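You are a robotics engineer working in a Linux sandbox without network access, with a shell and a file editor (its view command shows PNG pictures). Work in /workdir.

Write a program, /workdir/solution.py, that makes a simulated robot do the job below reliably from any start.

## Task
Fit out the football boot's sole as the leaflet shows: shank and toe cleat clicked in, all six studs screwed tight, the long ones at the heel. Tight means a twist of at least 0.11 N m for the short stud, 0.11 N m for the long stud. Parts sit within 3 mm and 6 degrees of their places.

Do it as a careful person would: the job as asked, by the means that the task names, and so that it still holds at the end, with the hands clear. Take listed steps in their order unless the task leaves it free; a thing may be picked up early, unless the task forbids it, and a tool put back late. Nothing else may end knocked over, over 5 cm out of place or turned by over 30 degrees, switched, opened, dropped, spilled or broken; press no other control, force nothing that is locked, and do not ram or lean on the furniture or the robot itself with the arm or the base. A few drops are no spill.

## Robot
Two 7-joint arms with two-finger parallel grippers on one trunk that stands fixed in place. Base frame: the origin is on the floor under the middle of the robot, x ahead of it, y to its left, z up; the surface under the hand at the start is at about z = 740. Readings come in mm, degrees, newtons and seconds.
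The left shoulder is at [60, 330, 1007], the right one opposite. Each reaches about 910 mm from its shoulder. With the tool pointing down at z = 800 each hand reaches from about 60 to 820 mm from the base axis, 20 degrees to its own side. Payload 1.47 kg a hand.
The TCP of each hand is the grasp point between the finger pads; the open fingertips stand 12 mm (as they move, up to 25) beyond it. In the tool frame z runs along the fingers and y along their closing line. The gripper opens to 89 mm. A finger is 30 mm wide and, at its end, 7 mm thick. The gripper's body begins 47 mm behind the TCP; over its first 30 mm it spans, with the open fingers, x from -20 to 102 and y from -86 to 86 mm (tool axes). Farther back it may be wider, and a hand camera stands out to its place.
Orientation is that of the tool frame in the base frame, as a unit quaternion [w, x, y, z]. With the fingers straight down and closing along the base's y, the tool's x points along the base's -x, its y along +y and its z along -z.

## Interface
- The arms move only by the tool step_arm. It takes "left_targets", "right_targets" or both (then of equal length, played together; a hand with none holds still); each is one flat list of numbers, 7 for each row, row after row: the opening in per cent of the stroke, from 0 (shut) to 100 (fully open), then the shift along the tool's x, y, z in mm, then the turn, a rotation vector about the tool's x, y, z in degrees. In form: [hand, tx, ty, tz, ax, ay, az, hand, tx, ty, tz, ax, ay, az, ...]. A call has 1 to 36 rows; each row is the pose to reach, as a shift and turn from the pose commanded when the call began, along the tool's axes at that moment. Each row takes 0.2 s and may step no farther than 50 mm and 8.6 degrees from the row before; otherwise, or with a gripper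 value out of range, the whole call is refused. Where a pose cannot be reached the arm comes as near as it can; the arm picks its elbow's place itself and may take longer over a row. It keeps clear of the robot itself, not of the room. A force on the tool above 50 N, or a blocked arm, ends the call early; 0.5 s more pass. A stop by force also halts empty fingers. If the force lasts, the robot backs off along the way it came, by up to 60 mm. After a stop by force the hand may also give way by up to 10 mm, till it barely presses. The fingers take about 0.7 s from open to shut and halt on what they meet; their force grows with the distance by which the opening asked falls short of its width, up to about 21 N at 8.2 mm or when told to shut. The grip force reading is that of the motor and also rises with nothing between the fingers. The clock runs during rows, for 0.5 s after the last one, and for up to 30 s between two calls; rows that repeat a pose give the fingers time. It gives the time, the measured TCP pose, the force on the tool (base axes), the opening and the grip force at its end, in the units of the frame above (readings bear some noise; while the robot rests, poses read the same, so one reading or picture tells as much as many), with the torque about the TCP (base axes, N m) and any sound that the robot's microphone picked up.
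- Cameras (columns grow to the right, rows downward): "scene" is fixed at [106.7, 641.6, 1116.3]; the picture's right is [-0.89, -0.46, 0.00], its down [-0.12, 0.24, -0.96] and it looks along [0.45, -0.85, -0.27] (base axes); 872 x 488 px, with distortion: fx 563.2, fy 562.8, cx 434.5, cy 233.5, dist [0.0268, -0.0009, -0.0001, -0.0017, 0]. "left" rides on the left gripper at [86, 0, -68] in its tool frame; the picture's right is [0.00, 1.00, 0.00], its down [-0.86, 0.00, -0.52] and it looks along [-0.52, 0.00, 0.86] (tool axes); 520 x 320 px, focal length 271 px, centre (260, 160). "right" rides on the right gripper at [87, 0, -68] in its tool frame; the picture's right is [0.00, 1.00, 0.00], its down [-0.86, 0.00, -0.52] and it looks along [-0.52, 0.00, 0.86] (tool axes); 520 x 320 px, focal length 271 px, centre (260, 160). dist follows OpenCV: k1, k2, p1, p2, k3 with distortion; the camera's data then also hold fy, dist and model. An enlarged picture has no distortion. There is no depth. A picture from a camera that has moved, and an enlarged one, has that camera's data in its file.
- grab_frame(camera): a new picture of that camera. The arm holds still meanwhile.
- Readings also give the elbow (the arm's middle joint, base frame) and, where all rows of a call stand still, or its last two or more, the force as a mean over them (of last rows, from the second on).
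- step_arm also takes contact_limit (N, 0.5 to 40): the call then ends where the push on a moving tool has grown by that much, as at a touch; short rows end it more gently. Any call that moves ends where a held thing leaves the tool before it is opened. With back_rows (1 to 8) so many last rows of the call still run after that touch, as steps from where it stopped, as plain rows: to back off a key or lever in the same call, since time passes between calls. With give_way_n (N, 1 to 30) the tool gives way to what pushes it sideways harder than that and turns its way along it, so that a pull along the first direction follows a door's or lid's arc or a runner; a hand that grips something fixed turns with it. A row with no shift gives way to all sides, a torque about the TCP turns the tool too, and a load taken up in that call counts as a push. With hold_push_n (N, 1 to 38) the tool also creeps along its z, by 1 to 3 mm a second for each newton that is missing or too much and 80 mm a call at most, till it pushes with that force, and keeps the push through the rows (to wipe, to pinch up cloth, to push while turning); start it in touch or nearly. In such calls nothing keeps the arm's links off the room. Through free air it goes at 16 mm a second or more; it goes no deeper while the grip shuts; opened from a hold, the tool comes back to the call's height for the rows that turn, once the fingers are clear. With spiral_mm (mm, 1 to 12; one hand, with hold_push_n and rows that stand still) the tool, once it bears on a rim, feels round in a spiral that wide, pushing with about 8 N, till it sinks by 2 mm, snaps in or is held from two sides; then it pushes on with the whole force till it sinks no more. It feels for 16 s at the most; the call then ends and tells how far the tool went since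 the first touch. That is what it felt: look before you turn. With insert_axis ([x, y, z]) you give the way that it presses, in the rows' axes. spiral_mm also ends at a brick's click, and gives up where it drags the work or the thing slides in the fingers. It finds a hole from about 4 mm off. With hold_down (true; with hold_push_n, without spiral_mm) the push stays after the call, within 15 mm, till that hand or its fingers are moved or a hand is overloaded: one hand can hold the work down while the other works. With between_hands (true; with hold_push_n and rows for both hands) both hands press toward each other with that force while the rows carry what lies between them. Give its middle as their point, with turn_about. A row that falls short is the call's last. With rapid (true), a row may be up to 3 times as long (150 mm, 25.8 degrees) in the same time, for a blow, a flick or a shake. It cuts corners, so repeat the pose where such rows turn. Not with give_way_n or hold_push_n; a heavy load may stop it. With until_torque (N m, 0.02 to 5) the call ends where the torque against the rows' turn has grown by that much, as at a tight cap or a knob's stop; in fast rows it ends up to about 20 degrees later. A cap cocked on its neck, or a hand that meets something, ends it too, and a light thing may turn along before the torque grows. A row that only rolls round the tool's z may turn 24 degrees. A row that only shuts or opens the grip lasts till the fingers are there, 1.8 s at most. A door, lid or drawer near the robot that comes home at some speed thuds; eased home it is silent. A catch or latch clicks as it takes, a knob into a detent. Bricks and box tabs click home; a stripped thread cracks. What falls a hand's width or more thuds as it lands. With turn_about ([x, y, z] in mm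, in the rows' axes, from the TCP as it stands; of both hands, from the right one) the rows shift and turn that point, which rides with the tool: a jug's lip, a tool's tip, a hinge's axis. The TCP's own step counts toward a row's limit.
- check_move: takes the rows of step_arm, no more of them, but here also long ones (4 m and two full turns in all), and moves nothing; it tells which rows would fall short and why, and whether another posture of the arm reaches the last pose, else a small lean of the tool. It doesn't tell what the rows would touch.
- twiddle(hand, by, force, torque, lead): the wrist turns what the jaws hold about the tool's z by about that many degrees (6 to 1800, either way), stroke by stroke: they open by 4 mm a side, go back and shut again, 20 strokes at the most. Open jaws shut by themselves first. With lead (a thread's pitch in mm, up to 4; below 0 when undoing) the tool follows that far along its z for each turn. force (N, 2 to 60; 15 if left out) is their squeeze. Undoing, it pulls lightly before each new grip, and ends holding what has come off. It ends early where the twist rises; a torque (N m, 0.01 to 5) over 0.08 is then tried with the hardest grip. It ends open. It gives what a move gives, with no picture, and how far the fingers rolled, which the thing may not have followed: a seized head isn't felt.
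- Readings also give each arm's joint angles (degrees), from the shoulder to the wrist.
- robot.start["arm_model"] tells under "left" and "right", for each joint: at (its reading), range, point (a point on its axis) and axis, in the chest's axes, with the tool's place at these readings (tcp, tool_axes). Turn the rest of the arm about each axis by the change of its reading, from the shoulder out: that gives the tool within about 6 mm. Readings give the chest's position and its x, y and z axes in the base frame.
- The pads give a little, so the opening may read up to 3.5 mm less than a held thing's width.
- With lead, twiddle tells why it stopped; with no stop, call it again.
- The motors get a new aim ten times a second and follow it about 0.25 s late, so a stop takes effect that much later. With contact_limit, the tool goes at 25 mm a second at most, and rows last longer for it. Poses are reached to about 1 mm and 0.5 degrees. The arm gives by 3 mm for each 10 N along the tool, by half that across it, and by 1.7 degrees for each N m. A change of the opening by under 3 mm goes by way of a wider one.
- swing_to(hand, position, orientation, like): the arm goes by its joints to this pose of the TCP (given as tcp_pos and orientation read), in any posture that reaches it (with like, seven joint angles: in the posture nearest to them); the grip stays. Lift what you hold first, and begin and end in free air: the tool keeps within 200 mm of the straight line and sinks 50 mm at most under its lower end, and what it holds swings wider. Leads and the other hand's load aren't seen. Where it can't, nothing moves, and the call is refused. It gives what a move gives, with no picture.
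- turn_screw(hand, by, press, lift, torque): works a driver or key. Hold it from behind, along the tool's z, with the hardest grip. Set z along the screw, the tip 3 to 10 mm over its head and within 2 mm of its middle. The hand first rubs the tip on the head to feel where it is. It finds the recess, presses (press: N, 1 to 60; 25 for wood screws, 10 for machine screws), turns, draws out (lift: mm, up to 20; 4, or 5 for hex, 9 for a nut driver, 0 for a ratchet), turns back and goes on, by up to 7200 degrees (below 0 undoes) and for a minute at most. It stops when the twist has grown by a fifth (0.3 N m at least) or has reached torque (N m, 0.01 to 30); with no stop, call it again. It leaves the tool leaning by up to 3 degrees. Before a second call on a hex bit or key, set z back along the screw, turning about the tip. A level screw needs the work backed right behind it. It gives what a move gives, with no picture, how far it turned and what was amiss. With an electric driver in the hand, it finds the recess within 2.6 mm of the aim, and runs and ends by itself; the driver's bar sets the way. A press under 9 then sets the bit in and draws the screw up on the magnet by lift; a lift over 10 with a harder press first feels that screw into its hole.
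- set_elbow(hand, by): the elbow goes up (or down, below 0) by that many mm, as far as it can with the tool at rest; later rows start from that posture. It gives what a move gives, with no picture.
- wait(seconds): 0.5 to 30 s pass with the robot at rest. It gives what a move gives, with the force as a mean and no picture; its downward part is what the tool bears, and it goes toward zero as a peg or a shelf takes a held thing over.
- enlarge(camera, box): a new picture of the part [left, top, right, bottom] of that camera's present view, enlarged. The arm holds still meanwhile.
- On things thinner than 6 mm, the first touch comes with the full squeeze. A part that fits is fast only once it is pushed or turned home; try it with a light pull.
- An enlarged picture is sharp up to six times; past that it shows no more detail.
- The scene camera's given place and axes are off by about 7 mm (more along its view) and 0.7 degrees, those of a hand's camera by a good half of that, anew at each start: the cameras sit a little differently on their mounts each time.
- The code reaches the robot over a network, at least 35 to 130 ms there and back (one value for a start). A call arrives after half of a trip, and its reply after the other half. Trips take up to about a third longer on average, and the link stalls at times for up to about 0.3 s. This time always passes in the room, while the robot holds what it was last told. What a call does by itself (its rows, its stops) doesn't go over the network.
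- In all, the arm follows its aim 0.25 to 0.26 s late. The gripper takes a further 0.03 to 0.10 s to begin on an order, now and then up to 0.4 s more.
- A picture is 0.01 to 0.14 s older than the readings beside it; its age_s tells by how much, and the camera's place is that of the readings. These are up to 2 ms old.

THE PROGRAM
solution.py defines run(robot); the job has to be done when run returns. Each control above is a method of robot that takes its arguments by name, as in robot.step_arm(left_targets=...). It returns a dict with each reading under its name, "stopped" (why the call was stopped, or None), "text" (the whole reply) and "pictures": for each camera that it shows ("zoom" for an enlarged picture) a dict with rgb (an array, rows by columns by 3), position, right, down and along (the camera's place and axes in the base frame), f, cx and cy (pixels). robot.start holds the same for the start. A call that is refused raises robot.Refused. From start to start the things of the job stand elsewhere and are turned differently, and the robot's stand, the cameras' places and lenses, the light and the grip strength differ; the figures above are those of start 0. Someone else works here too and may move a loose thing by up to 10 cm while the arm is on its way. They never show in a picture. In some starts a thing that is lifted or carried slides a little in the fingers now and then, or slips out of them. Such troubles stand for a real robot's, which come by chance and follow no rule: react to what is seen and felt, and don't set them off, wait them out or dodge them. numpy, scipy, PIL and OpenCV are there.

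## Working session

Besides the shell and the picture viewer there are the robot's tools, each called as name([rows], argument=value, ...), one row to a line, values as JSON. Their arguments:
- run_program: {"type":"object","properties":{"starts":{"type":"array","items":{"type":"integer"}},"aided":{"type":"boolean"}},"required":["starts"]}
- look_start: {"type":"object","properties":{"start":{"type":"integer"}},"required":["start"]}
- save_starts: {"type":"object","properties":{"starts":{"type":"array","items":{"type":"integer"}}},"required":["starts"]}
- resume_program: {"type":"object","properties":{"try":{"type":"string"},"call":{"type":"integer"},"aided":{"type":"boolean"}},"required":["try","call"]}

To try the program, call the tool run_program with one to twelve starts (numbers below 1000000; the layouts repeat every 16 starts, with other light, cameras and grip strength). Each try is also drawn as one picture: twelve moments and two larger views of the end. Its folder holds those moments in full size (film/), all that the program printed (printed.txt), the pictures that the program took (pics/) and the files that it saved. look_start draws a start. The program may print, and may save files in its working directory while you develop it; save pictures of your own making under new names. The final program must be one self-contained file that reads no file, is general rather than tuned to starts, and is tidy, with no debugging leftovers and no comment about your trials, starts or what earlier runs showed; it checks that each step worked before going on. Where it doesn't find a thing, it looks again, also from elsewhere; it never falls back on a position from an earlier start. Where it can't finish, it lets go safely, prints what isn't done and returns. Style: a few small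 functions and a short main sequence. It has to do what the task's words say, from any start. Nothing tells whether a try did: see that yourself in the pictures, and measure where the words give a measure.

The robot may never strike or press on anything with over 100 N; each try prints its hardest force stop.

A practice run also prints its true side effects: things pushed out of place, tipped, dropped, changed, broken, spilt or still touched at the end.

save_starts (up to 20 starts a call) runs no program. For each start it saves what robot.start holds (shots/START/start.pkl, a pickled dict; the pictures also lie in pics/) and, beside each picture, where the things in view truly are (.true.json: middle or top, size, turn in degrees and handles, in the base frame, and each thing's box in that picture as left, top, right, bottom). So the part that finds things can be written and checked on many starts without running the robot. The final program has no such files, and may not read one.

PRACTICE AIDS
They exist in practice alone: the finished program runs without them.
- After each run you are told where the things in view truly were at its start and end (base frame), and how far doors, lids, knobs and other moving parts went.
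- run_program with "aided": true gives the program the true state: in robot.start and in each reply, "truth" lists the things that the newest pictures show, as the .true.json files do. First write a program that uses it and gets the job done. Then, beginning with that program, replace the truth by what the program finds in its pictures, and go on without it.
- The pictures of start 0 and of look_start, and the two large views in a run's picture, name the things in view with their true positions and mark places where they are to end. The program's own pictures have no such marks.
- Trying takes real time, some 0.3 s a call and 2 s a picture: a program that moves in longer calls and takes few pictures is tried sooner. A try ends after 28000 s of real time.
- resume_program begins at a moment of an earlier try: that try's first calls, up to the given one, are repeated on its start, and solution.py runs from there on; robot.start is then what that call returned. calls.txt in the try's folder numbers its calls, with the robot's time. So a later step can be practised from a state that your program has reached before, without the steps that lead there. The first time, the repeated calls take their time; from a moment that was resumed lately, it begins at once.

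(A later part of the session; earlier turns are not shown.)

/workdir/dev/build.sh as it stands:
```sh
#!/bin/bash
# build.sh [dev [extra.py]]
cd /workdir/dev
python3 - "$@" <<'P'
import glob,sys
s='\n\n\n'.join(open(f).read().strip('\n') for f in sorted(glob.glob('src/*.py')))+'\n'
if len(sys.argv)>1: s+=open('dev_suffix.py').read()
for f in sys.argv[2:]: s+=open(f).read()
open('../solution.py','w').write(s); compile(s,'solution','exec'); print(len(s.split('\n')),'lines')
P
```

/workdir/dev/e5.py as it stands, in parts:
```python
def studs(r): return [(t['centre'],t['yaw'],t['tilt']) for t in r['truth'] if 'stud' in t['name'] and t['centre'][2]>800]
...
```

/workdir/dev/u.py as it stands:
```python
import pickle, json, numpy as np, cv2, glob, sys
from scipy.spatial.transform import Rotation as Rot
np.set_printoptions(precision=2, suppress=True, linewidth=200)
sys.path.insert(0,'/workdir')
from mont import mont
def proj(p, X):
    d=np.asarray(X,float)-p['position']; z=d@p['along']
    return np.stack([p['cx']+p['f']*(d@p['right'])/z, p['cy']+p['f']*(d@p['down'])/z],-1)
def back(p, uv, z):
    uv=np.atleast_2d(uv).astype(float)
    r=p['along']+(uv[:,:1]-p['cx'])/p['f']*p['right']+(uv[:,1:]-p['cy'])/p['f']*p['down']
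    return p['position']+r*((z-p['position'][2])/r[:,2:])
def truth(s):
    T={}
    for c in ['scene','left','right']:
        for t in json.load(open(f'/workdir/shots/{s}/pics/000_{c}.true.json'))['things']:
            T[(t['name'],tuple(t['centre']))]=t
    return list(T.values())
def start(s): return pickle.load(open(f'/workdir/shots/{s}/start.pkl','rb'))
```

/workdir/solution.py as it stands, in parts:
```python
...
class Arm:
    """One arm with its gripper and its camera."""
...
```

run_program(starts=[0,1,2,3,4,5,6,7,9,10,11,12], aided=true)

```text
start 0: the program ran to its end; ended at 1684 s after 512 calls; force stops 0; side effects: none; picture: runs/013_start0/film.png
truly, at the start (base frame, mm): forefoot rail middle [761.0, 55.0, 744.0], turned 154.0 degrees; forefoot rail middle [522.0, 222.0, 744.0], turned 22.0 degrees; heel bridge middle [501.0, 135.0, 744.0], turned -116.0 degrees; arch shank middle [697.0, 108.0, 746.0], turned 98.0 degrees; toe cleat middle [585.0, 101.0, 747.0], turned 21.0 degrees; short stud middle [405.0, -94.0, 750.0], turned 161.0 degrees; short stud middle [427.0, -332.0, 750.0], turned -177.0 degrees; short stud middle [655.0, -237.0, 750.0], turned 120.0 degrees; short stud middle [589.0, -325.0, 760.0], turned -39.0 degrees; long stud middle [505.0, -322.0, 752.0], turned 131.0 degrees; long stud middle [585.0, -418.0, 752.0], turned -113.0 degrees
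truly, at the end (base frame, mm): forefoot rail middle [569.0, -121.0, 877.0], turned 90.0 degrees; forefoot rail middle [618.0, -121.0, 877.0], turned 90.0 degrees; heel bridge middle [595.0, -13.0, 877.0], turned 180.0 degrees; arch shank middle [595.0, -58.0, 879.0], turned 90.0 degrees; toe cleat middle [591.0, -177.0, 880.0], turned -90.0 degrees; short stud middle [618.0, -145.0, 885.0], turned 39.0 degrees; short stud middle [569.0, -145.0, 885.0], turned 101.0 degrees; short stud middle [569.0, -97.0, 885.0], turned 101.0 degrees; short stud middle [618.0, -97.0, 885.0], turned -140.0 degrees; long stud middle [575.0, -14.0, 887.0], turned 42.0 degrees; long stud middle [616.0, -14.0, 887.0], turned 66.0 degrees

start 1: the program ran to its end; ended at 582 s after 246 calls; force stops 1, the hardest at 50 N; side effects: none; picture: runs/013_start1/film.png
truly, at the start (base frame, mm): forefoot rail middle [326.0, 132.0, 744.0], turned -169.0 degrees; forefoot rail middle [290.0, 255.0, 744.0], turned -179.0 degrees; heel bridge middle [396.0, 296.0, 744.0], turned -124.0 degrees; arch shank middle [587.0, 207.0, 746.0], turned -2.0 degrees; toe cleat middle [566.0, 137.0, 747.0], turned -133.0 degrees; short stud middle [287.0, -102.0, 750.0], turned 133.0 degrees; short stud middle [323.0, -242.0, 750.0], turned -142.0 degrees; short stud middle [538.0, -112.0, 750.0], turned -160.0 degrees; short stud middle [439.0, -175.0, 760.0], turned -39.0 degrees; long stud middle [242.0, -116.0, 752.0], turned 154.0 degrees; long stud middle [565.0, -201.0, 752.0], turned 112.0 degrees
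truly, at the end (base frame, mm): forefoot rail middle [419.0, 29.0, 877.0], turned -90.0 degrees; forefoot rail middle [468.0, 29.0, 877.0], turned -90.0 degrees; heel bridge middle [445.0, 136.0, 877.0], turned -180.0 degrees; arch shank middle [445.0, 92.0, 879.0], turned -90.0 degrees; toe cleat middle [441.0, -27.0, 880.0], turned -90.0 degrees; short stud middle [287.0, -102.0, 750.0], turned 133.0 degrees; short stud middle [323.0, -242.0, 750.0], turned -142.0 degrees; short stud middle [418.0, 5.0, 885.0], turned 103.0 degrees; short stud middle [439.0, -175.0, 760.0], turned -39.0 degrees; long stud middle [242.0, -116.0, 752.0], turned 154.0 degrees; long stud middle [565.0, -201.0, 752.0], turned 112.0 degrees; leaflet middle [771.0, 44.0, 873.0], turned -87.0 degrees
Stopped, as the right arm fell short. Not done: short stud, short stud, short stud, short stud, long stud, long stud.

start 2: the program ran to its end; ended at 510 s after 277 calls; force stops 0; side effects: none; picture: runs/013_start2/film.png
truly, at the start (base frame, mm): forefoot rail middle [430.0, 65.0, 744.0], turned -1.0 degrees; forefoot rail middle [462.0, 142.0, 744.0], turned -176.0 degrees; heel bridge middle [527.0, 146.0, 744.0], turned -83.0 degrees; arch shank middle [661.0, 163.0, 746.0], turned 90.0 degrees; toe cleat middle [622.0, 196.0, 747.0], turned 88.0 degrees; short stud middle [541.0, -229.0, 760.0], turned -90.0 degrees; short stud middle [398.0, -298.0, 750.0], turned -163.0 degrees; short stud middle [654.0, -200.0, 750.0], turned 116.0 degrees; short stud middle [589.0, -275.0, 760.0], turned -39.0 degrees; long stud middle [466.0, -255.0, 752.0], turned -87.0 degrees; long stud middle [743.0, -218.0, 752.0], turned 142.0 degrees
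truly, at the end (base frame, mm): forefoot rail middle [618.0, -70.0, 877.0], turned 90.0 degrees; forefoot rail middle [569.0, -71.0, 877.0], turned 90.0 degrees; heel bridge middle [595.0, 37.0, 877.0], turned -180.0 degrees; arch shank middle [595.0, -8.0, 879.0], turned 90.0 degrees; toe cleat middle [591.0, -127.0, 880.0], turned 90.0 degrees; short stud middle [541.0, -229.0, 760.0], turned -90.0 degrees; short stud middle [398.0, -298.0, 750.0], turned -163.0 degrees; short stud middle [654.0, -200.0, 750.0], turned 116.0 degrees; short stud middle [589.0, -275.0, 760.0], turned -39.0 degrees; long stud middle [466.0, -255.0, 752.0], turned -87.0 degrees; long stud middle [743.0, -218.0, 752.0], turned 142.0 degrees; new roughing drum middle [465.0, 680.0, 758.0], turned -90.0 degrees
Trying again: the left arm fell short.
Stopped, as no heel bridge was found. Not done: heel bridge, short stud, short stud, short stud, short stud, long stud, long stud.

start 3: the program ran to its end; ended at 249 s after 134 calls; force stops 0; side effects: fb rail1 is still touched; picture: runs/013_start3/film.png
truly, at the start (base frame, mm): forefoot rail middle [487.0, 172.0, 744.0], turned -175.0 degrees; forefoot rail middle [566.0, 270.0, 744.0], turned 68.0 degrees; heel bridge middle [380.0, 201.0, 744.0], turned -104.0 degrees; arch shank middle [580.0, 179.0, 746.0], turned 77.0 degrees; toe cleat middle [603.0, 69.0, 747.0], turned 180.0 degrees; short stud middle [407.0, -133.0, 748.0], turned -31.0 degrees; short stud middle [410.0, -269.0, 750.0], turned 161.0 degrees; short stud middle [464.0, -130.0, 748.0], turned -2.0 degrees; short stud middle [566.0, -155.0, 750.0], turned 7.0 degrees; long stud middle [441.0, -225.0, 762.0], turned -22.0 degrees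; long stud middle [646.0, -206.0, 752.0], turned -135.0 degrees
truly, at the end (base frame, mm): forefoot rail middle [487.0, 172.0, 744.0], turned -175.0 degrees; forefoot rail middle [296.0, 421.0, 1027.0], turned -80.0 degrees; heel bridge middle [380.0, 201.0, 744.0], turned -104.0 degrees; arch shank middle [495.0, 42.0, 879.0], turned -90.0 degrees; toe cleat middle [491.0, -77.0, 880.0], turned -90.0 degrees; short stud middle [407.0, -133.0, 748.0], turned -31.0 degrees; short stud middle [410.0, -269.0, 750.0], turned 161.0 degrees; short stud middle [464.0, -130.0, 748.0], turned -2.0 degrees; short stud middle [566.0, -155.0, 750.0], turned 7.0 degrees; long stud middle [441.0, -225.0, 762.0], turned -22.0 degrees; long stud middle [646.0, -206.0, 752.0], turned -135.0 degrees
Trying again: the left arm fell short.
Stopped, as swing_to was refused: it found no way there; nothing moved. Not done: forefoot rail, forefoot rail, heel bridge, short stud, short stud, short stud, short stud, long stud, long stud.

start 4: the program ran to its end; ended at 1701 s after 501 calls; force stops 0; side effects: none; picture: runs/013_start4/film.png
truly, at the start (base frame, mm): forefoot rail middle [337.0, -49.0, 744.0], turned 136.0 degrees; forefoot rail middle [343.0, 124.0, 744.0], turned 64.0 degrees; heel bridge middle [545.0, 152.0, 744.0], turned -98.0 degrees; arch shank middle [612.0, 301.0, 746.0], turned -162.0 degrees; toe cleat middle [548.0, 90.0, 747.0], turned -124.0 degrees; short stud middle [338.0, -119.0, 750.0], turned 107.0 degrees; short stud middle [392.0, -393.0, 750.0], turned -8.0 degrees; short stud middle [491.0, -216.0, 748.0], turned 102.0 degrees; short stud middle [548.0, -286.0, 750.0], turned -157.0 degrees; long stud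 middle [402.0, -329.0, 749.0], turned 43.0 degrees; long stud middle [489.0, -371.0, 762.0], turned -5.0 degrees
truly, at the end (base frame, mm): forefoot rail middle [517.0, -121.0, 877.0], turned -90.0 degrees; forefoot rail middle [468.0, -121.0, 877.0], turned 90.0 degrees; heel bridge middle [495.0, -14.0, 877.0], turned 0.0 degrees; arch shank middle [495.0, -58.0, 879.0], turned 90.0 degrees; toe cleat middle [491.0, -177.0, 880.0], turned -90.0 degrees; short stud middle [518.0, -145.0, 885.0], turned -19.0 degrees; short stud middle [469.0, -145.0, 885.0], turned -135.0 degrees; short stud middle [518.0, -97.0, 885.0], turned 103.0 degrees; short stud middle [469.0, -97.0, 885.0], turned 101.0 degrees; long stud middle [402.0, -329.0, 749.0], turned 43.0 degrees; long stud middle [475.0, -14.0, 887.0], turned -76.0 degrees; leaflet middle [799.0, -98.0, 873.0], turned -88.0 degrees
Trying again: the fingers missed the short stud.
Stopped, as the right arm fell short. Not done: long stud, long stud.

start 5: the program ran to its end; ended at 1631 s after 525 calls; force stops 1, the hardest at 50 N; side effects: none; picture: runs/013_start5/film.png
truly, at the start (base frame, mm): forefoot rail middle [342.0, 10.0, 744.0], turned 76.0 degrees; forefoot rail middle [625.0, 193.0, 744.0], turned 74.0 degrees; heel bridge middle [574.0, 321.0, 744.0], turned -55.0 degrees; arch shank middle [678.0, 301.0, 746.0], turned 118.0 degrees; toe cleat middle [730.0, 255.0, 747.0], turned -141.0 degrees; short stud middle [455.0, 4.0, 750.0], turned 133.0 degrees; short stud middle [415.0, -189.0, 750.0], turned 54.0 degrees; short stud middle [539.0, -129.0, 760.0], turned -56.0 degrees; short stud middle [539.0, -175.0, 760.0], turned -39.0 degrees; long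 stud middle [377.0, -139.0, 752.0], turned -168.0 degrees; long stud middle [458.0, -250.0, 750.0], turned -81.0 degrees; new roughing drum middle [415.0, 780.0, 758.0], turned -90.0 degrees; red scrap tray middle [575.0, 740.0, 760.0], turned -90.0 degrees
truly, at the end (base frame, mm): forefoot rail middle [568.0, 29.0, 877.0], turned 90.0 degrees; forefoot rail middle [518.0, 29.0, 877.0], turned -90.0 degrees; heel bridge middle [545.0, 136.0, 877.0], turned 0.0 degrees; arch shank middle [545.0, 92.0, 879.0], turned 90.0 degrees; toe cleat middle [541.0, -27.0, 880.0], turned -90.0 degrees; short stud middle [567.0, 53.0, 885.0], turned -140.0 degrees; short stud middle [518.0, 5.0, 885.0], turned -17.0 degrees; short stud middle [518.0, 53.0, 885.0], turned -141.0 degrees; short stud middle [567.0, 5.0, 885.0], turned -140.0 degrees; long stud middle [524.0, 136.0, 887.0], turned 134.0 degrees; long stud middle [565.0, 136.0, 891.0], turned 23.0 degrees
Trying again: the right arm fell short.
Trying again: the left arm was stopped: stopped in row 4 (left hand): the held thing left the tool; the commanded pose is now the measured one.
Trying again: the left arm was stopped: stopped in row 4 (left hand): the held thing left the tool; the commanded pose is now the measured one.
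Trying again: the left arm was stopped: stopped in row 3 (left hand): the force on the tool passed its limit at 50 N (the readings are from after the stop); the commanded pose is now the measured one.
Stopped, as the left arm was stopped: stopped in row 2 (left hand): the held thing left the tool; the commanded pose is now the measured one. Not done: long stud.

start 6: the program ran to its end; ended at 1669 s after 495 calls; force stops 0; side effects: none; picture: runs/013_start6/film.png
truly, at the start (base frame, mm): forefoot rail middle [553.0, 146.0, 744.0], turned 153.0 degrees; forefoot rail middle [348.0, 275.0, 744.0], turned 49.0 degrees; heel bridge middle [417.0, 247.0, 744.0], turned -73.0 degrees; arch shank middle [601.0, 418.0, 746.0], turned -59.0 degrees; toe cleat middle [572.0, 326.0, 747.0], turned 154.0 degrees; short stud middle [291.0, 29.0, 750.0], turned -3.0 degrees; short stud middle [391.0, -221.0, 760.0], turned -73.0 degrees; short stud middle [353.0, 13.0, 750.0], turned 127.0 degrees; short stud middle [439.0, -175.0, 760.0], turned -39.0 degrees; long stud middle [281.0, -34.0, 752.0], turned -66.0 degrees; long stud middle [527.0, -227.0, 752.0], turned 62.0 degrees
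truly, at the end (base frame, mm): forefoot rail middle [467.0, 29.0, 877.0], turned 90.0 degrees; forefoot rail middle [418.0, 29.0, 877.0], turned -90.0 degrees; heel bridge middle [445.0, 137.0, 877.0], turned -180.0 degrees; arch shank middle [445.0, 92.0, 879.0], turned -90.0 degrees; toe cleat middle [441.0, -27.0, 880.0], turned 90.0 degrees; short stud middle [418.0, 5.0, 885.0], turned -77.0 degrees; short stud middle [418.0, 53.0, 885.0], turned -167.0 degrees; short stud middle [467.0, 53.0, 885.0], turned 160.0 degrees; short stud middle [467.0, 5.0, 885.0], turned -137.0 degrees; long stud middle [424.0, 136.0, 887.0], turned -137.0 degrees; long stud middle [465.0, 136.0, 887.0], turned 14.0 degrees

start 7: the program ran to its end; ended at 81 s after 42 calls; force stops 0; side effects: none; picture: runs/013_start7/film.png
truly, at the start (base frame, mm): forefoot rail middle [535.0, 281.0, 744.0], turned 109.0 degrees; forefoot rail middle [523.0, 134.0, 744.0], turned 133.0 degrees; heel bridge middle [761.0, 231.0, 744.0], turned -64.0 degrees; arch shank middle [686.0, 327.0, 746.0], turned -122.0 degrees; toe cleat middle [786.0, 122.0, 747.0], turned 103.0 degrees; short stud middle [493.0, -59.0, 750.0], turned -178.0 degrees; short stud middle [529.0, -315.0, 750.0], turned 162.0 degrees; short stud middle [639.0, -179.0, 760.0], turned -56.0 degrees; short stud middle [639.0, -225.0, 760.0], turned -39.0 degrees; long stud middle [480.0, -236.0, 752.0], turned -95.0 degrees; long stud middle [639.0, -271.0, 762.0], turned -5.0 degrees
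truly, at the end (base frame, mm): forefoot rail middle [535.0, 281.0, 744.0], turned 109.0 degrees; forefoot rail middle [523.0, 134.0, 744.0], turned 133.0 degrees; heel bridge middle [761.0, 231.0, 744.0], turned -64.0 degrees; arch shank middle [686.0, 327.0, 746.0], turned -122.0 degrees; toe cleat middle [786.0, 122.0, 747.0], turned 103.0 degrees; short stud middle [493.0, -59.0, 750.0], turned -178.0 degrees; short stud middle [529.0, -315.0, 750.0], turned 162.0 degrees; short stud middle [639.0, -179.0, 760.0], turned -56.0 degrees; short stud middle [639.0, -225.0, 760.0], turned -39.0 degrees; long stud middle [480.0, -236.0, 752.0], turned -95.0 degrees; long stud middle [639.0, -271.0, 762.0], turned -5.0 degrees
Stopped, as the boot was not found. Not done: shank, toe cleat, forefoot rail, forefoot rail, heel bridge, short stud, short stud, short stud, short stud, long stud, long stud.

start 9: the program ran to its end; ended at 1631 s after 481 calls; force stops 0; side effects: none; picture: runs/013_start9/film.png
truly, at the start (base frame, mm): forefoot rail middle [626.0, 258.0, 744.0], turned 81.0 degrees; forefoot rail middle [468.0, 304.0, 744.0], turned -137.0 degrees; heel bridge middle [542.0, 155.0, 744.0], turned -87.0 degrees; arch shank middle [448.0, 214.0, 746.0], turned -109.0 degrees; toe cleat middle [706.0, 10.0, 747.0], turned 166.0 degrees; short stud middle [422.0, -163.0, 750.0], turned 45.0 degrees; short stud middle [410.0, -351.0, 750.0], turned 136.0 degrees; short stud middle [526.0, -177.0, 750.0], turned 32.0 degrees; short stud middle [539.0, -275.0, 760.0], turned -39.0 degrees; long stud middle [358.0, -281.0, 752.0], turned -81.0 degrees; long stud middle [539.0, -321.0, 762.0], turned -5.0 degrees
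truly, at the end (base frame, mm): forefoot rail middle [519.0, -71.0, 877.0], turned -90.0 degrees; forefoot rail middle [567.0, -70.0, 877.0], turned 90.0 degrees; heel bridge middle [545.0, 36.0, 877.0], turned 180.0 degrees; arch shank middle [545.0, -8.0, 879.0], turned 90.0 degrees; toe cleat middle [541.0, -127.0, 880.0], turned 90.0 degrees; short stud middle [568.0, -95.0, 885.0], turned -20.0 degrees; short stud middle [519.0, -95.0, 885.0], turned 40.0 degrees; short stud middle [568.0, -47.0, 885.0], turned -63.0 degrees; short stud middle [519.0, -47.0, 885.0], turned -140.0 degrees; long stud middle [524.0, 36.0, 887.0], turned -139.0 degrees; long stud middle [565.0, 36.0, 887.0], turned -80.0 degrees

start 10: the program ran to its end; ended at 1739 s after 536 calls; force stops 0; side effects: none; picture: runs/013_start10/film.png
truly, at the start (base frame, mm): forefoot rail middle [562.0, 124.0, 744.0], turned 9.0 degrees; forefoot rail middle [367.0, 381.0, 744.0], turned -150.0 degrees; heel bridge middle [340.0, 221.0, 744.0], turned -90.0 degrees; arch shank middle [683.0, 339.0, 746.0], turned 171.0 degrees; toe cleat middle [551.0, 307.0, 747.0], turned -103.0 degrees; short stud middle [292.0, 32.0, 750.0], turned -95.0 degrees; short stud middle [418.0, -266.0, 750.0], turned 109.0 degrees; short stud middle [557.0, -110.0, 750.0], turned 140.0 degrees; short stud middle [554.0, -44.0, 750.0], turned 96.0 degrees; long stud middle [256.0, -154.0, 752.0], turned 99.0 degrees; long stud middle [628.0, -108.0, 752.0], turned 9.0 degrees
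truly, at the end (base frame, mm): forefoot rail middle [468.0, 29.0, 877.0], turned -90.0 degrees; forefoot rail middle [419.0, 29.0, 877.0], turned 90.0 degrees; heel bridge middle [445.0, 136.0, 877.0], turned 180.0 degrees; arch shank middle [445.0, 92.0, 879.0], turned 90.0 degrees; short stud middle [418.0, 5.0, 885.0], turned 161.0 degrees; short stud middle [467.0, 53.0, 885.0], turned 98.0 degrees; short stud middle [467.0, 5.0, 885.0], turned 43.0 degrees; long stud middle [465.0, 136.0, 887.0], turned 41.0 degrees; long stud middle [424.0, 136.0, 887.0], turned -108.0 degrees
Trying again: the left arm was stopped: stopped in row 9 (left hand): the held thing left the tool; the commanded pose is now the measured one.

start 11: the program ran to its end; ended at 682 s after 374 calls; force stops 2, the hardest at 50 N; side effects: none; picture: runs/013_start11/film.png
truly, at the start (base frame, mm): forefoot rail middle [472.0, 196.0, 744.0], turned -39.0 degrees; forefoot rail middle [716.0, 9.0, 744.0], turned 178.0 degrees; heel bridge middle [549.0, 265.0, 744.0], turned -85.0 degrees; arch shank middle [661.0, 194.0, 746.0], turned 109.0 degrees; toe cleat middle [696.0, 131.0, 747.0], turned -146.0 degrees; short stud middle [449.0, -60.0, 750.0], turned -39.0 degrees; short stud middle [541.0, -271.0, 760.0], turned -73.0 degrees; short stud middle [657.0, -128.0, 750.0], turned -92.0 degrees; short stud middle [703.0, -123.0, 750.0], turned 53.0 degrees; long stud middle [541.0, -225.0, 762.0], turned -22.0 degrees; long stud middle [706.0, -270.0, 752.0], turned 55.0 degrees
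truly, at the end (base frame, mm): forefoot rail middle [472.0, 196.0, 744.0], turned -39.0 degrees; forefoot rail middle [716.0, 9.0, 744.0], turned 178.0 degrees; heel bridge middle [549.0, 265.0, 744.0], turned -85.0 degrees; arch shank middle [595.0, 42.0, 879.0], turned 90.0 degrees; toe cleat middle [417.0, 77.0, 747.0], turned -32.0 degrees; short stud middle [449.0, -60.0, 750.0], turned -39.0 degrees; short stud middle [541.0, -271.0, 760.0], turned -73.0 degrees; short stud middle [657.0, -128.0, 750.0], turned -92.0 degrees; short stud middle [703.0, -123.0, 750.0], turned 53.0 degrees; long stud middle [541.0, -225.0, 762.0], turned -22.0 degrees; long stud middle [706.0, -270.0, 752.0], turned 55.0 degrees
Trying again: the fingers missed the shank.
Trying again: the left arm was stopped: stopped in row 6 (left hand): the held thing left the tool; the commanded pose is now the measured one.
Trying again: the toe cleat is not where it was expected.
Trying again: the left arm was stopped: stopped in row 6 (left hand): the force on the tool passed its limit at 50 N (the readings are from after the stop); the commanded pose is now the measured one.
Trying again: the left arm was stopped: stopped in row 2 (left hand): the held thing left the tool; the commanded pose is now the measured one.
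Stopped, as the toe cleat could not be fitted. Not done: toe cleat, forefoot rail, forefoot rail, heel bridge, short stud, short stud, short stud, short stud, long stud, long stud.

start 12: the program ran to its end; ended at 1752 s after 518 calls; force stops 0; side effects: none; picture: runs/013_start12/film.png
truly, at the start (base frame, mm): forefoot rail middle [347.0, 145.0, 744.0], turned -144.0 degrees; forefoot rail middle [585.0, 212.0, 744.0], turned -150.0 degrees; heel bridge middle [413.0, 229.0, 744.0], turned -113.0 degrees; arch shank middle [610.0, 307.0, 746.0], turned -166.0 degrees; toe cleat middle [666.0, 278.0, 747.0], turned 39.0 degrees; short stud middle [353.0, -10.0, 750.0], turned -120.0 degrees; short stud middle [411.0, -252.0, 750.0], turned -105.0 degrees; short stud middle [415.0, -46.0, 750.0], turned -8.0 degrees; short stud middle [489.0, -175.0, 760.0], turned -39.0 degrees; long stud middle [350.0, -169.0, 752.0], turned 76.0 degrees; long stud middle [529.0, -228.0, 749.0], turned -62.0 degrees
truly, at the end (base frame, mm): forefoot rail middle [469.0, 29.0, 877.0], turned 90.0 degrees; heel bridge middle [495.0, 136.0, 877.0], turned -180.0 degrees; arch shank middle [495.0, 92.0, 879.0], turned 90.0 degrees; short stud middle [468.0, 5.0, 885.0], turned 102.0 degrees; short stud middle [517.0, 53.0, 885.0], turned -55.0 degrees; short stud middle [468.0, 53.0, 885.0], turned -137.0 degrees; long stud middle [474.0, 136.0, 887.0], turned 15.0 degrees; long stud middle [515.0, 136.0, 887.0], turned -70.0 degrees
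```

```bash
cd /workdir
python3 dev/sm.py 013 | cut -c1-215
```

```text
== 0: done 11/11, [510 1680s] DO
== 1: done 5/11, [246 582s]    
    246 stopped in row 2 (right hand): the held thing left the tool; the commanded pose is now the measured one']
== 2: done 4/11, [275 507s] do_
    182 spiral [ 1.3  1.2 -1. ] 330s]     left step_arm {'hold_push_n': 10, 'spiral_mm': 4} [597.1, 37
    275 hunt FAILED: no heel bridge was found
== 3: done 2/11, [134 249s] do_
    115 spiral [-2.6  1.6 -2.9]  it sank and bears again, or is held from two sides; the commanded pos
    131 lower FAILED: the left arm fell short
    134 [134 249s] REFUSED swing_to was refused: it found no way there; nothing moved
== 4: done 9/11, [500 1700s] do
    346 pick_up FAILED: the fingers missed the short stud
    393  short stud score 0.35 slide [ 2.3 -0. -8.9] pitch 7.5 gap 16.6 used False expected [ 292.8 -160.9 770. ] y60 t41 | true [287, -158, 776.0] y-97 t41
== 5: done 10/11, [522 1626s] do
    448 spiral [ 0.4  0.  -0.5] 1482s]     right step_arm {'hold_push_n': 10, 'spiral_mm': 4} [559.1, 
    473 stopped in row 4 (left hand): the held thing left the tool; the commanded pose is now the measured one']
    473 pick_up FAILED: the left arm was stopped: stopped in row 4 (left hand): the held thing left the tool; the commanded pose is now th
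    497 stopped in row 4 (left hand): the held thing left the tool; the commanded pose is now the measured one']
    497 pick_up FAILED: the left arm was stopped: stopped in row 4 (left hand): the held thing left the tool; the commanded pose is now th
    521 stopped in row 3 (left hand): the force on the tool passed its limit at 50 N (the readings are from after the stop); the commanded pose is now the mea
    521 pick_up FAILED: the left arm was stopped: stopped in row 3 (left hand): the force on the tool passed its limit at 50 N (the readin
    522 stopped in row 2 (left hand): the held thing left the tool; the commanded pose is now the measured one']
== 6: done 11/11, [493 1663s] DO
    152 spiral [-1.4 -0.8 -0.2] 294s]     left step_arm {'hold_push_n': 10, 'spiral_mm': 4} [466.4, 24
    177 spiral [-0.1  1.  -5.8]  it sank and bears again, or is held from two sides; the commanded posTraceback (most recent call last):
  File "/workdir/dev/sm.py", line 20, in <module>
    print(f'== {s}: done {done}/11, {L[-2][:14]}');
                                     ~^^^^
IndexError: list index out of range
```

```bash
cd /workdir; sed -i 's/{L\[-2\]\[:14\]}/{L[-2:][0][:14]}/' dev/sm.py; cat > dev/lg.sh <<'E'
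#!/bin/bash
# lg.sh run start from to
awk -v a=$3 -v b=$4 '{n=substr($1,2)+0; if(n>=a&&n<=b) print}' /workdir/runs/$1_start$2/log.txt | sed -e "s/the force on the tool changed by as much as was asked.*got/CONTACT/; s/stopped in row//; s/the commanded pose is now the measured one//; s/'hand': '[a-z]*', //; s/, 'lead': 0.8, 'torque': 0.15//; s/step_arm//; s/\.0,/,/g; s/\.0\]/]/g; s/  */ /g; s/the twist at the wrist rose to the torque asked for/TORQUE/; s/it sank and bears again, or is held from two sides/SANK/; s/the [a-z]* tool went since the first touch://; s/'hold_push_n': 10, 'spiral_mm': 4/spiral/" | cut -c1-${5:-230}
E
chmod +x dev/lg.sh; python3 dev/sm.py 013 9 10 11 12 | cut -c1-200 | head -40; echo; dev/lg.sh 013 1 205 250; tail -6 runs/013_start1/calls.txt; echo; dev/lg.sh 013 5 440 530
```

```text
== 9: done 11/11, [479 1626s] DO
    265 spiral [-0.7 -0.1 -2.7]  it sank and bears again, or is held from two sides; the commanded pos
    312 spiral [ 0.6 -0.1 -3. ]  it sank and bears again, or is held from two sides; the commanded pos
    359 spiral [ 0.4  0.2 -1.1] 1047s]     right step_arm {'hold_push_n': 10, 'spiral_mm': 4} [569.2, 
    453 spiral [ 0.4  0.8 -2.6]  it sank and bears again, or is held from two sides; the commanded pos
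== 10: done 11/11, [534 1735s] DO
    190 stopped in row 9 (left hand): the held thing left the tool; the commanded pose is now the measured one']
    190 lower FAILED: the left arm was stopped: stopped in row 9 (left hand): the held thing left the tool; the commanded pose is now the 
== 11: done 1/11, [371 676s] do_
    78 pick_up FAILED: the fingers missed the shank
    118 stopped in row 6 (left hand): the held thing left the tool; the commanded pose is now the measured one']
    118 pick_up FAILED: the left arm was stopped: stopped in row 6 (left hand): the held thing left the tool; the commanded pose is now th
    181  toe cleat score 0.74 slide [-8.1 0. 3.2] pitch -47.9 gap 27.7 used True expected [473.4 59.3 770.8] y30 t41 | true [470, 65, 769.0] y13 t89
    182 stopped in row 6 (left hand): the force on the tool passed its limit at 50 N (the readings are from after the stop); the commanded pose is now the mea
    182 lower FAILED: the left arm was stopped: stopped in row 6 (left hand): the force on the tool passed its limit at 50 N (the readings
    188  toe cleat score 0.80 slide [-16.8 0. 9.7] pitch -48.3 gap 27.7 used True expected [406. -0.1 767. ] y-91 t90 | true [411, 0, 770.0] y-177 t40
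    189 stopped in row 8 (left hand): the force on the tool passed its limit at 50 N (the readings are from after the stop); the commanded pose is now the mea
    189 lower FAILED: the left arm was stopped: stopped in row 8 (left hand): the force on the tool passed its limit at 50 N (the readings
    233  toe cleat score 0.68 slide [-5.2 0. 3.8] pitch -4.1 gap 28.0 used True expected [392.6 158.2 767.5] y60 t180 | true [392, 159, 770.0] y-31 t179
    253 heard: thud']
    254 stopped in row 2 (left hand): the held thing left the tool; the commanded pose is now the measured one']
    254 lower FAILED: the left arm was stopped: stopped in row 2 (left hand): the held thing left the tool; the commanded pose is now the 
    275  toe cleat score 0.69 slide [-4.8 0. 4.1] pitch 5.9 gap 28.0 used True expected [392.1 140. 767.3] y60 t180 | true [392, 140, 770.0] y-30 t179
    ... 18
== 12: done 11/11, [516 1748s] DO
    367 spiral [-0.5  0.2 -0.3] 1050s]     left step_arm {'hold_push_n': 10, 'spiral_mm': 4} [521.7, 5
    416 spiral [-1.  -0.5 -1.4] 1265s]     right step_arm {'hold_push_n': 10, 'spiral_mm': 4} [473.6, 
    490 spiral [-0.3 -0.5 -1.1] 1585s]     left step_arm {'hold_push_n': 10, 'spiral_mm': 4} [527.7, 1

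[210 401s] picked gap 17.0 of 16.8
[214 405s] in hand short stud score 0.51 slide [ 1.1 0. -1.3] pitch -0.7 gap 17.0 used False expected [420.1 4.4 914.2] y30 t0 | true [420, 4, 915] y-150 t1
[219 413s] right {'contact_limit': 6} [418.3, 4.9, 912] F [1, 0.3, -0.2] gap 17.0 [" 14 (right hand): CONTACT"]
[219 413s] lowered, high by 0.0 xy off [0.1 0.1]
[220 421s] right {spiral} [418.1, 4.5, 911.2] F [0.2, 0.1, -0.7] gap 17.0 [' [-0.1, -0.4, -0.8]', ' 3 (right hand): SANK; ']
[223 424s] on sole short stud True score 0.64 off [ 0.4 -0.5 0. ] yaw 30.4 | true [419, 5, 889] y-150 t0
[229 490s] right twiddle {'by': 1080} [418.4, 5, 911.2] F [-0.2, -0.2, 0.7] gap 26.0 ['fingers rolled: 1040.0', 'strokes: 7']
[234 529s] right twiddle {'by': 450} [418.4, 4.8, 911.1] F [0.5, 0, -0.3] gap 26.0 ['fingers rolled: 450.0', 'strokes: 4']
[239 568s] right twiddle {'by': 450} [418.7, 4.9, 910.3] F [-0.2, 0.2, 0.1] gap 26.0 ['fingers rolled: 401.0', 'strokes: 5', 'stopped: TORQUE']
[244 580s] right twiddle {'by': 450} [418.9, 5.4, 919.1] F [0.6, 0.4, 0.2] gap 0.0 ['stopped: the force on the tool passed its limit at 50 N (the readings are from after the stop); ', 'fingers rolled: 1.0', 'strokes: 1']
[245 581s] do_step FAILED: the right arm fell short
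[246 582s] right {} [419.2, 6.3, 949.2] F [0.4, 1.2, -0.1] gap 0.0 [' 2 (right hand): the held thing left the tool; ']
241 569.8 s step_arm
242 570.9 s step_arm
243 572.0 s step_arm
244 579.6 s twiddle
245 580.6 s step_arm
246 581.7 s step_arm

[442 1456s] in hand long stud score 0.50 slide [ 0.3 0. -1.1] pitch -2.8 gap 19.9 used False expected [566.6 137.2 911.3] y60 t0 | true [567, 137, 914] y56 t4
[447 1465s] right {'contact_limit': 6} [558.7, 140.2, 910] F [0.7, 0.2, 0.6] gap 19.0 [" 19 (right hand): CONTACT"]
[447 1465s] lowered, high by -0.3 xy off [ 0.6 -0.1]
[448 1482s] right {spiral} [559.1, 140.1, 909.5] F [0.5, 3.6, 7.4] gap 16.9 [' [0.4, 0, -0.5]']
[461 1505s] identify [547.5 154.9 881.3] -> long stud 0.72 [564.7 137.9 889. ] y35 t1 | true [565, 136, 891] y35 t0 4s
[461 1505s] hunt ok
[461 1505s] plan long stud at [564.7 137.9 889. ] y35 t1 left cost 1.3 tilt 1->0 roll -4->-9 side -0 depth 3.0 w 16.8/31 to [565.6 136. 889.4] y30 t0 0s
[465 1517s] identify [564.7 137.9 889. ] -> long stud 0.65 [566.4 135.3 890.7] y35 t2 | true [565, 136, 891] y35 t0 5s
[465 1517s] plan long stud at [566.4 135.3 890.7] y35 t2 left cost 0.9 tilt 2->0 roll -4->-9 side -0 depth 3.0 w 16.8/31 to [565.6 136. 889.4] y30 t0 0s
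[473 1533s] left {} [564.8, 134.9, 948.3] F [-0.2, 0.3, 0.9] gap 0.0 [' 4 (left hand): the held thing left the tool; ']
[473 1533s] pick_up FAILED: the left arm was stopped: 4 (left hand): the held thing left the tool; 
[485 1552s] identify [547.9 154.4 881.3] -> long stud 0.73 [565.3 137.2 889.5] y32 t1 | true [565, 136, 891] y32 t0 4s
[485 1552s] hunt ok
[485 1552s] plan long stud at [565.3 137.2 889.5] y32 t1 left cost 1.3 tilt 1->0 roll -7->-9 side -0 depth 3.0 w 16.8/31 to [565.6 136. 889.4] y30 t0 0s
[489 1564s] identify [565.3 137.2 889.5] -> long stud 0.66 [566.8 135.2 891.7] y31 t0 | true [565, 136, 891] y32 t0 5s
[489 1564s] plan long stud at [566.8 135.2 891.7] y31 t0 left cost 0.8 tilt 0->0 roll -8->-9 side -0 depth 3.0 w 16.8/31 to [565.6 136. 889.4] y30 t0 0s
[497 1580s] left {} [566.6, 134.9, 948.2] F [0.2, 0.3, 0.9] gap 0.0 [' 4 (left hand): the held thing left the tool; ']
[497 1580s] pick_up FAILED: the left arm was stopped: 4 (left hand): the held thing left the tool; 
[509 1599s] identify [547.7 154. 881.3] -> long stud 0.72 [565.7 136.9 889.8] y27 t1 | true [565, 136, 891] y27 t0 4s
[509 1599s] hunt ok
[509 1599s] plan long stud at [565.7 136.9 889.8] y27 t1 left cost 1.3 tilt 1->0 roll -12->-9 side -0 depth 3.0 w 16.8/31 to [565.6 136. 889.4] y30 t0 0s
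[513 1610s] identify [565.7 136.9 889.8] -> long stud 0.67 [566.8 134.7 891.5] y27 t1 | true [565, 136, 891] y27 t0 4s
[513 1610s] plan long stud at [566.8 134.7 891.5] y27 t1 left cost 0.7 tilt 1->0 roll -12->-9 side 0 depth 3.0 w 16.8/31 to [565.6 136. 889.4] y30 t0 0s
[521 1625s] left {} [565.5, 134, 927.4] F [-0.9, -1.1, 6.3] gap 0.0 [' 3 (left hand): the force on the tool passed its limit at 50 N (the readings are from after the stop); ']
[521 1625s] pick_up FAILED: the left arm was stopped: 3 (left hand): the force on the tool passed its limit at 50 N (the readings are from after the stop); 
[522 1626s] left {} [565.8, 136.4, 938.9] F [0.5, 0.4, 2.3] gap 0.0 [' 2 (left hand): the held thing left the tool; ']
[522 1626s] do_step FAILED: the left arm was stopped: 2 (left hand): the held thing left the tool; 
```

```bash
cd /workdir; ls dev dev/src; wc -l dev/src/*.py
```

```text
dev:
004_start0_cal.pkl
004_start8_cal.pkl
build.sh
dev_suffix.py
e1.py
e2.py
e3.py
e4.py
e5.py
e6.py
h.py
lg.sh
lib0.py
lib1.py
sm.py
src
t1.py
t10.py
t11.py
t12.py
t13.py
t14.py
t15.py
t16.py
t17.py
t18.py
t19.py
t2.py
t20.py
t21.py
t22.py
t23.py
t24.py
t25.py
t3.py
t4.py
t5.py
t6.py
t7.py
t8.py
t9.py
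u.py
v.py
x1.py
x2.py

dev/src:
a_geometry.py
b_models.py
c_view.py
d_arm.py
e_boot.py
f_bench.py
g_plan.py
h_hands.py
  168 dev/src/a_geometry.py
  112 dev/src/b_models.py
  144 dev/src/c_view.py
  168 dev/src/d_arm.py
   80 dev/src/e_boot.py
  171 dev/src/f_bench.py
  114 dev/src/g_plan.py
  179 dev/src/h_hands.py
 1136 total
```

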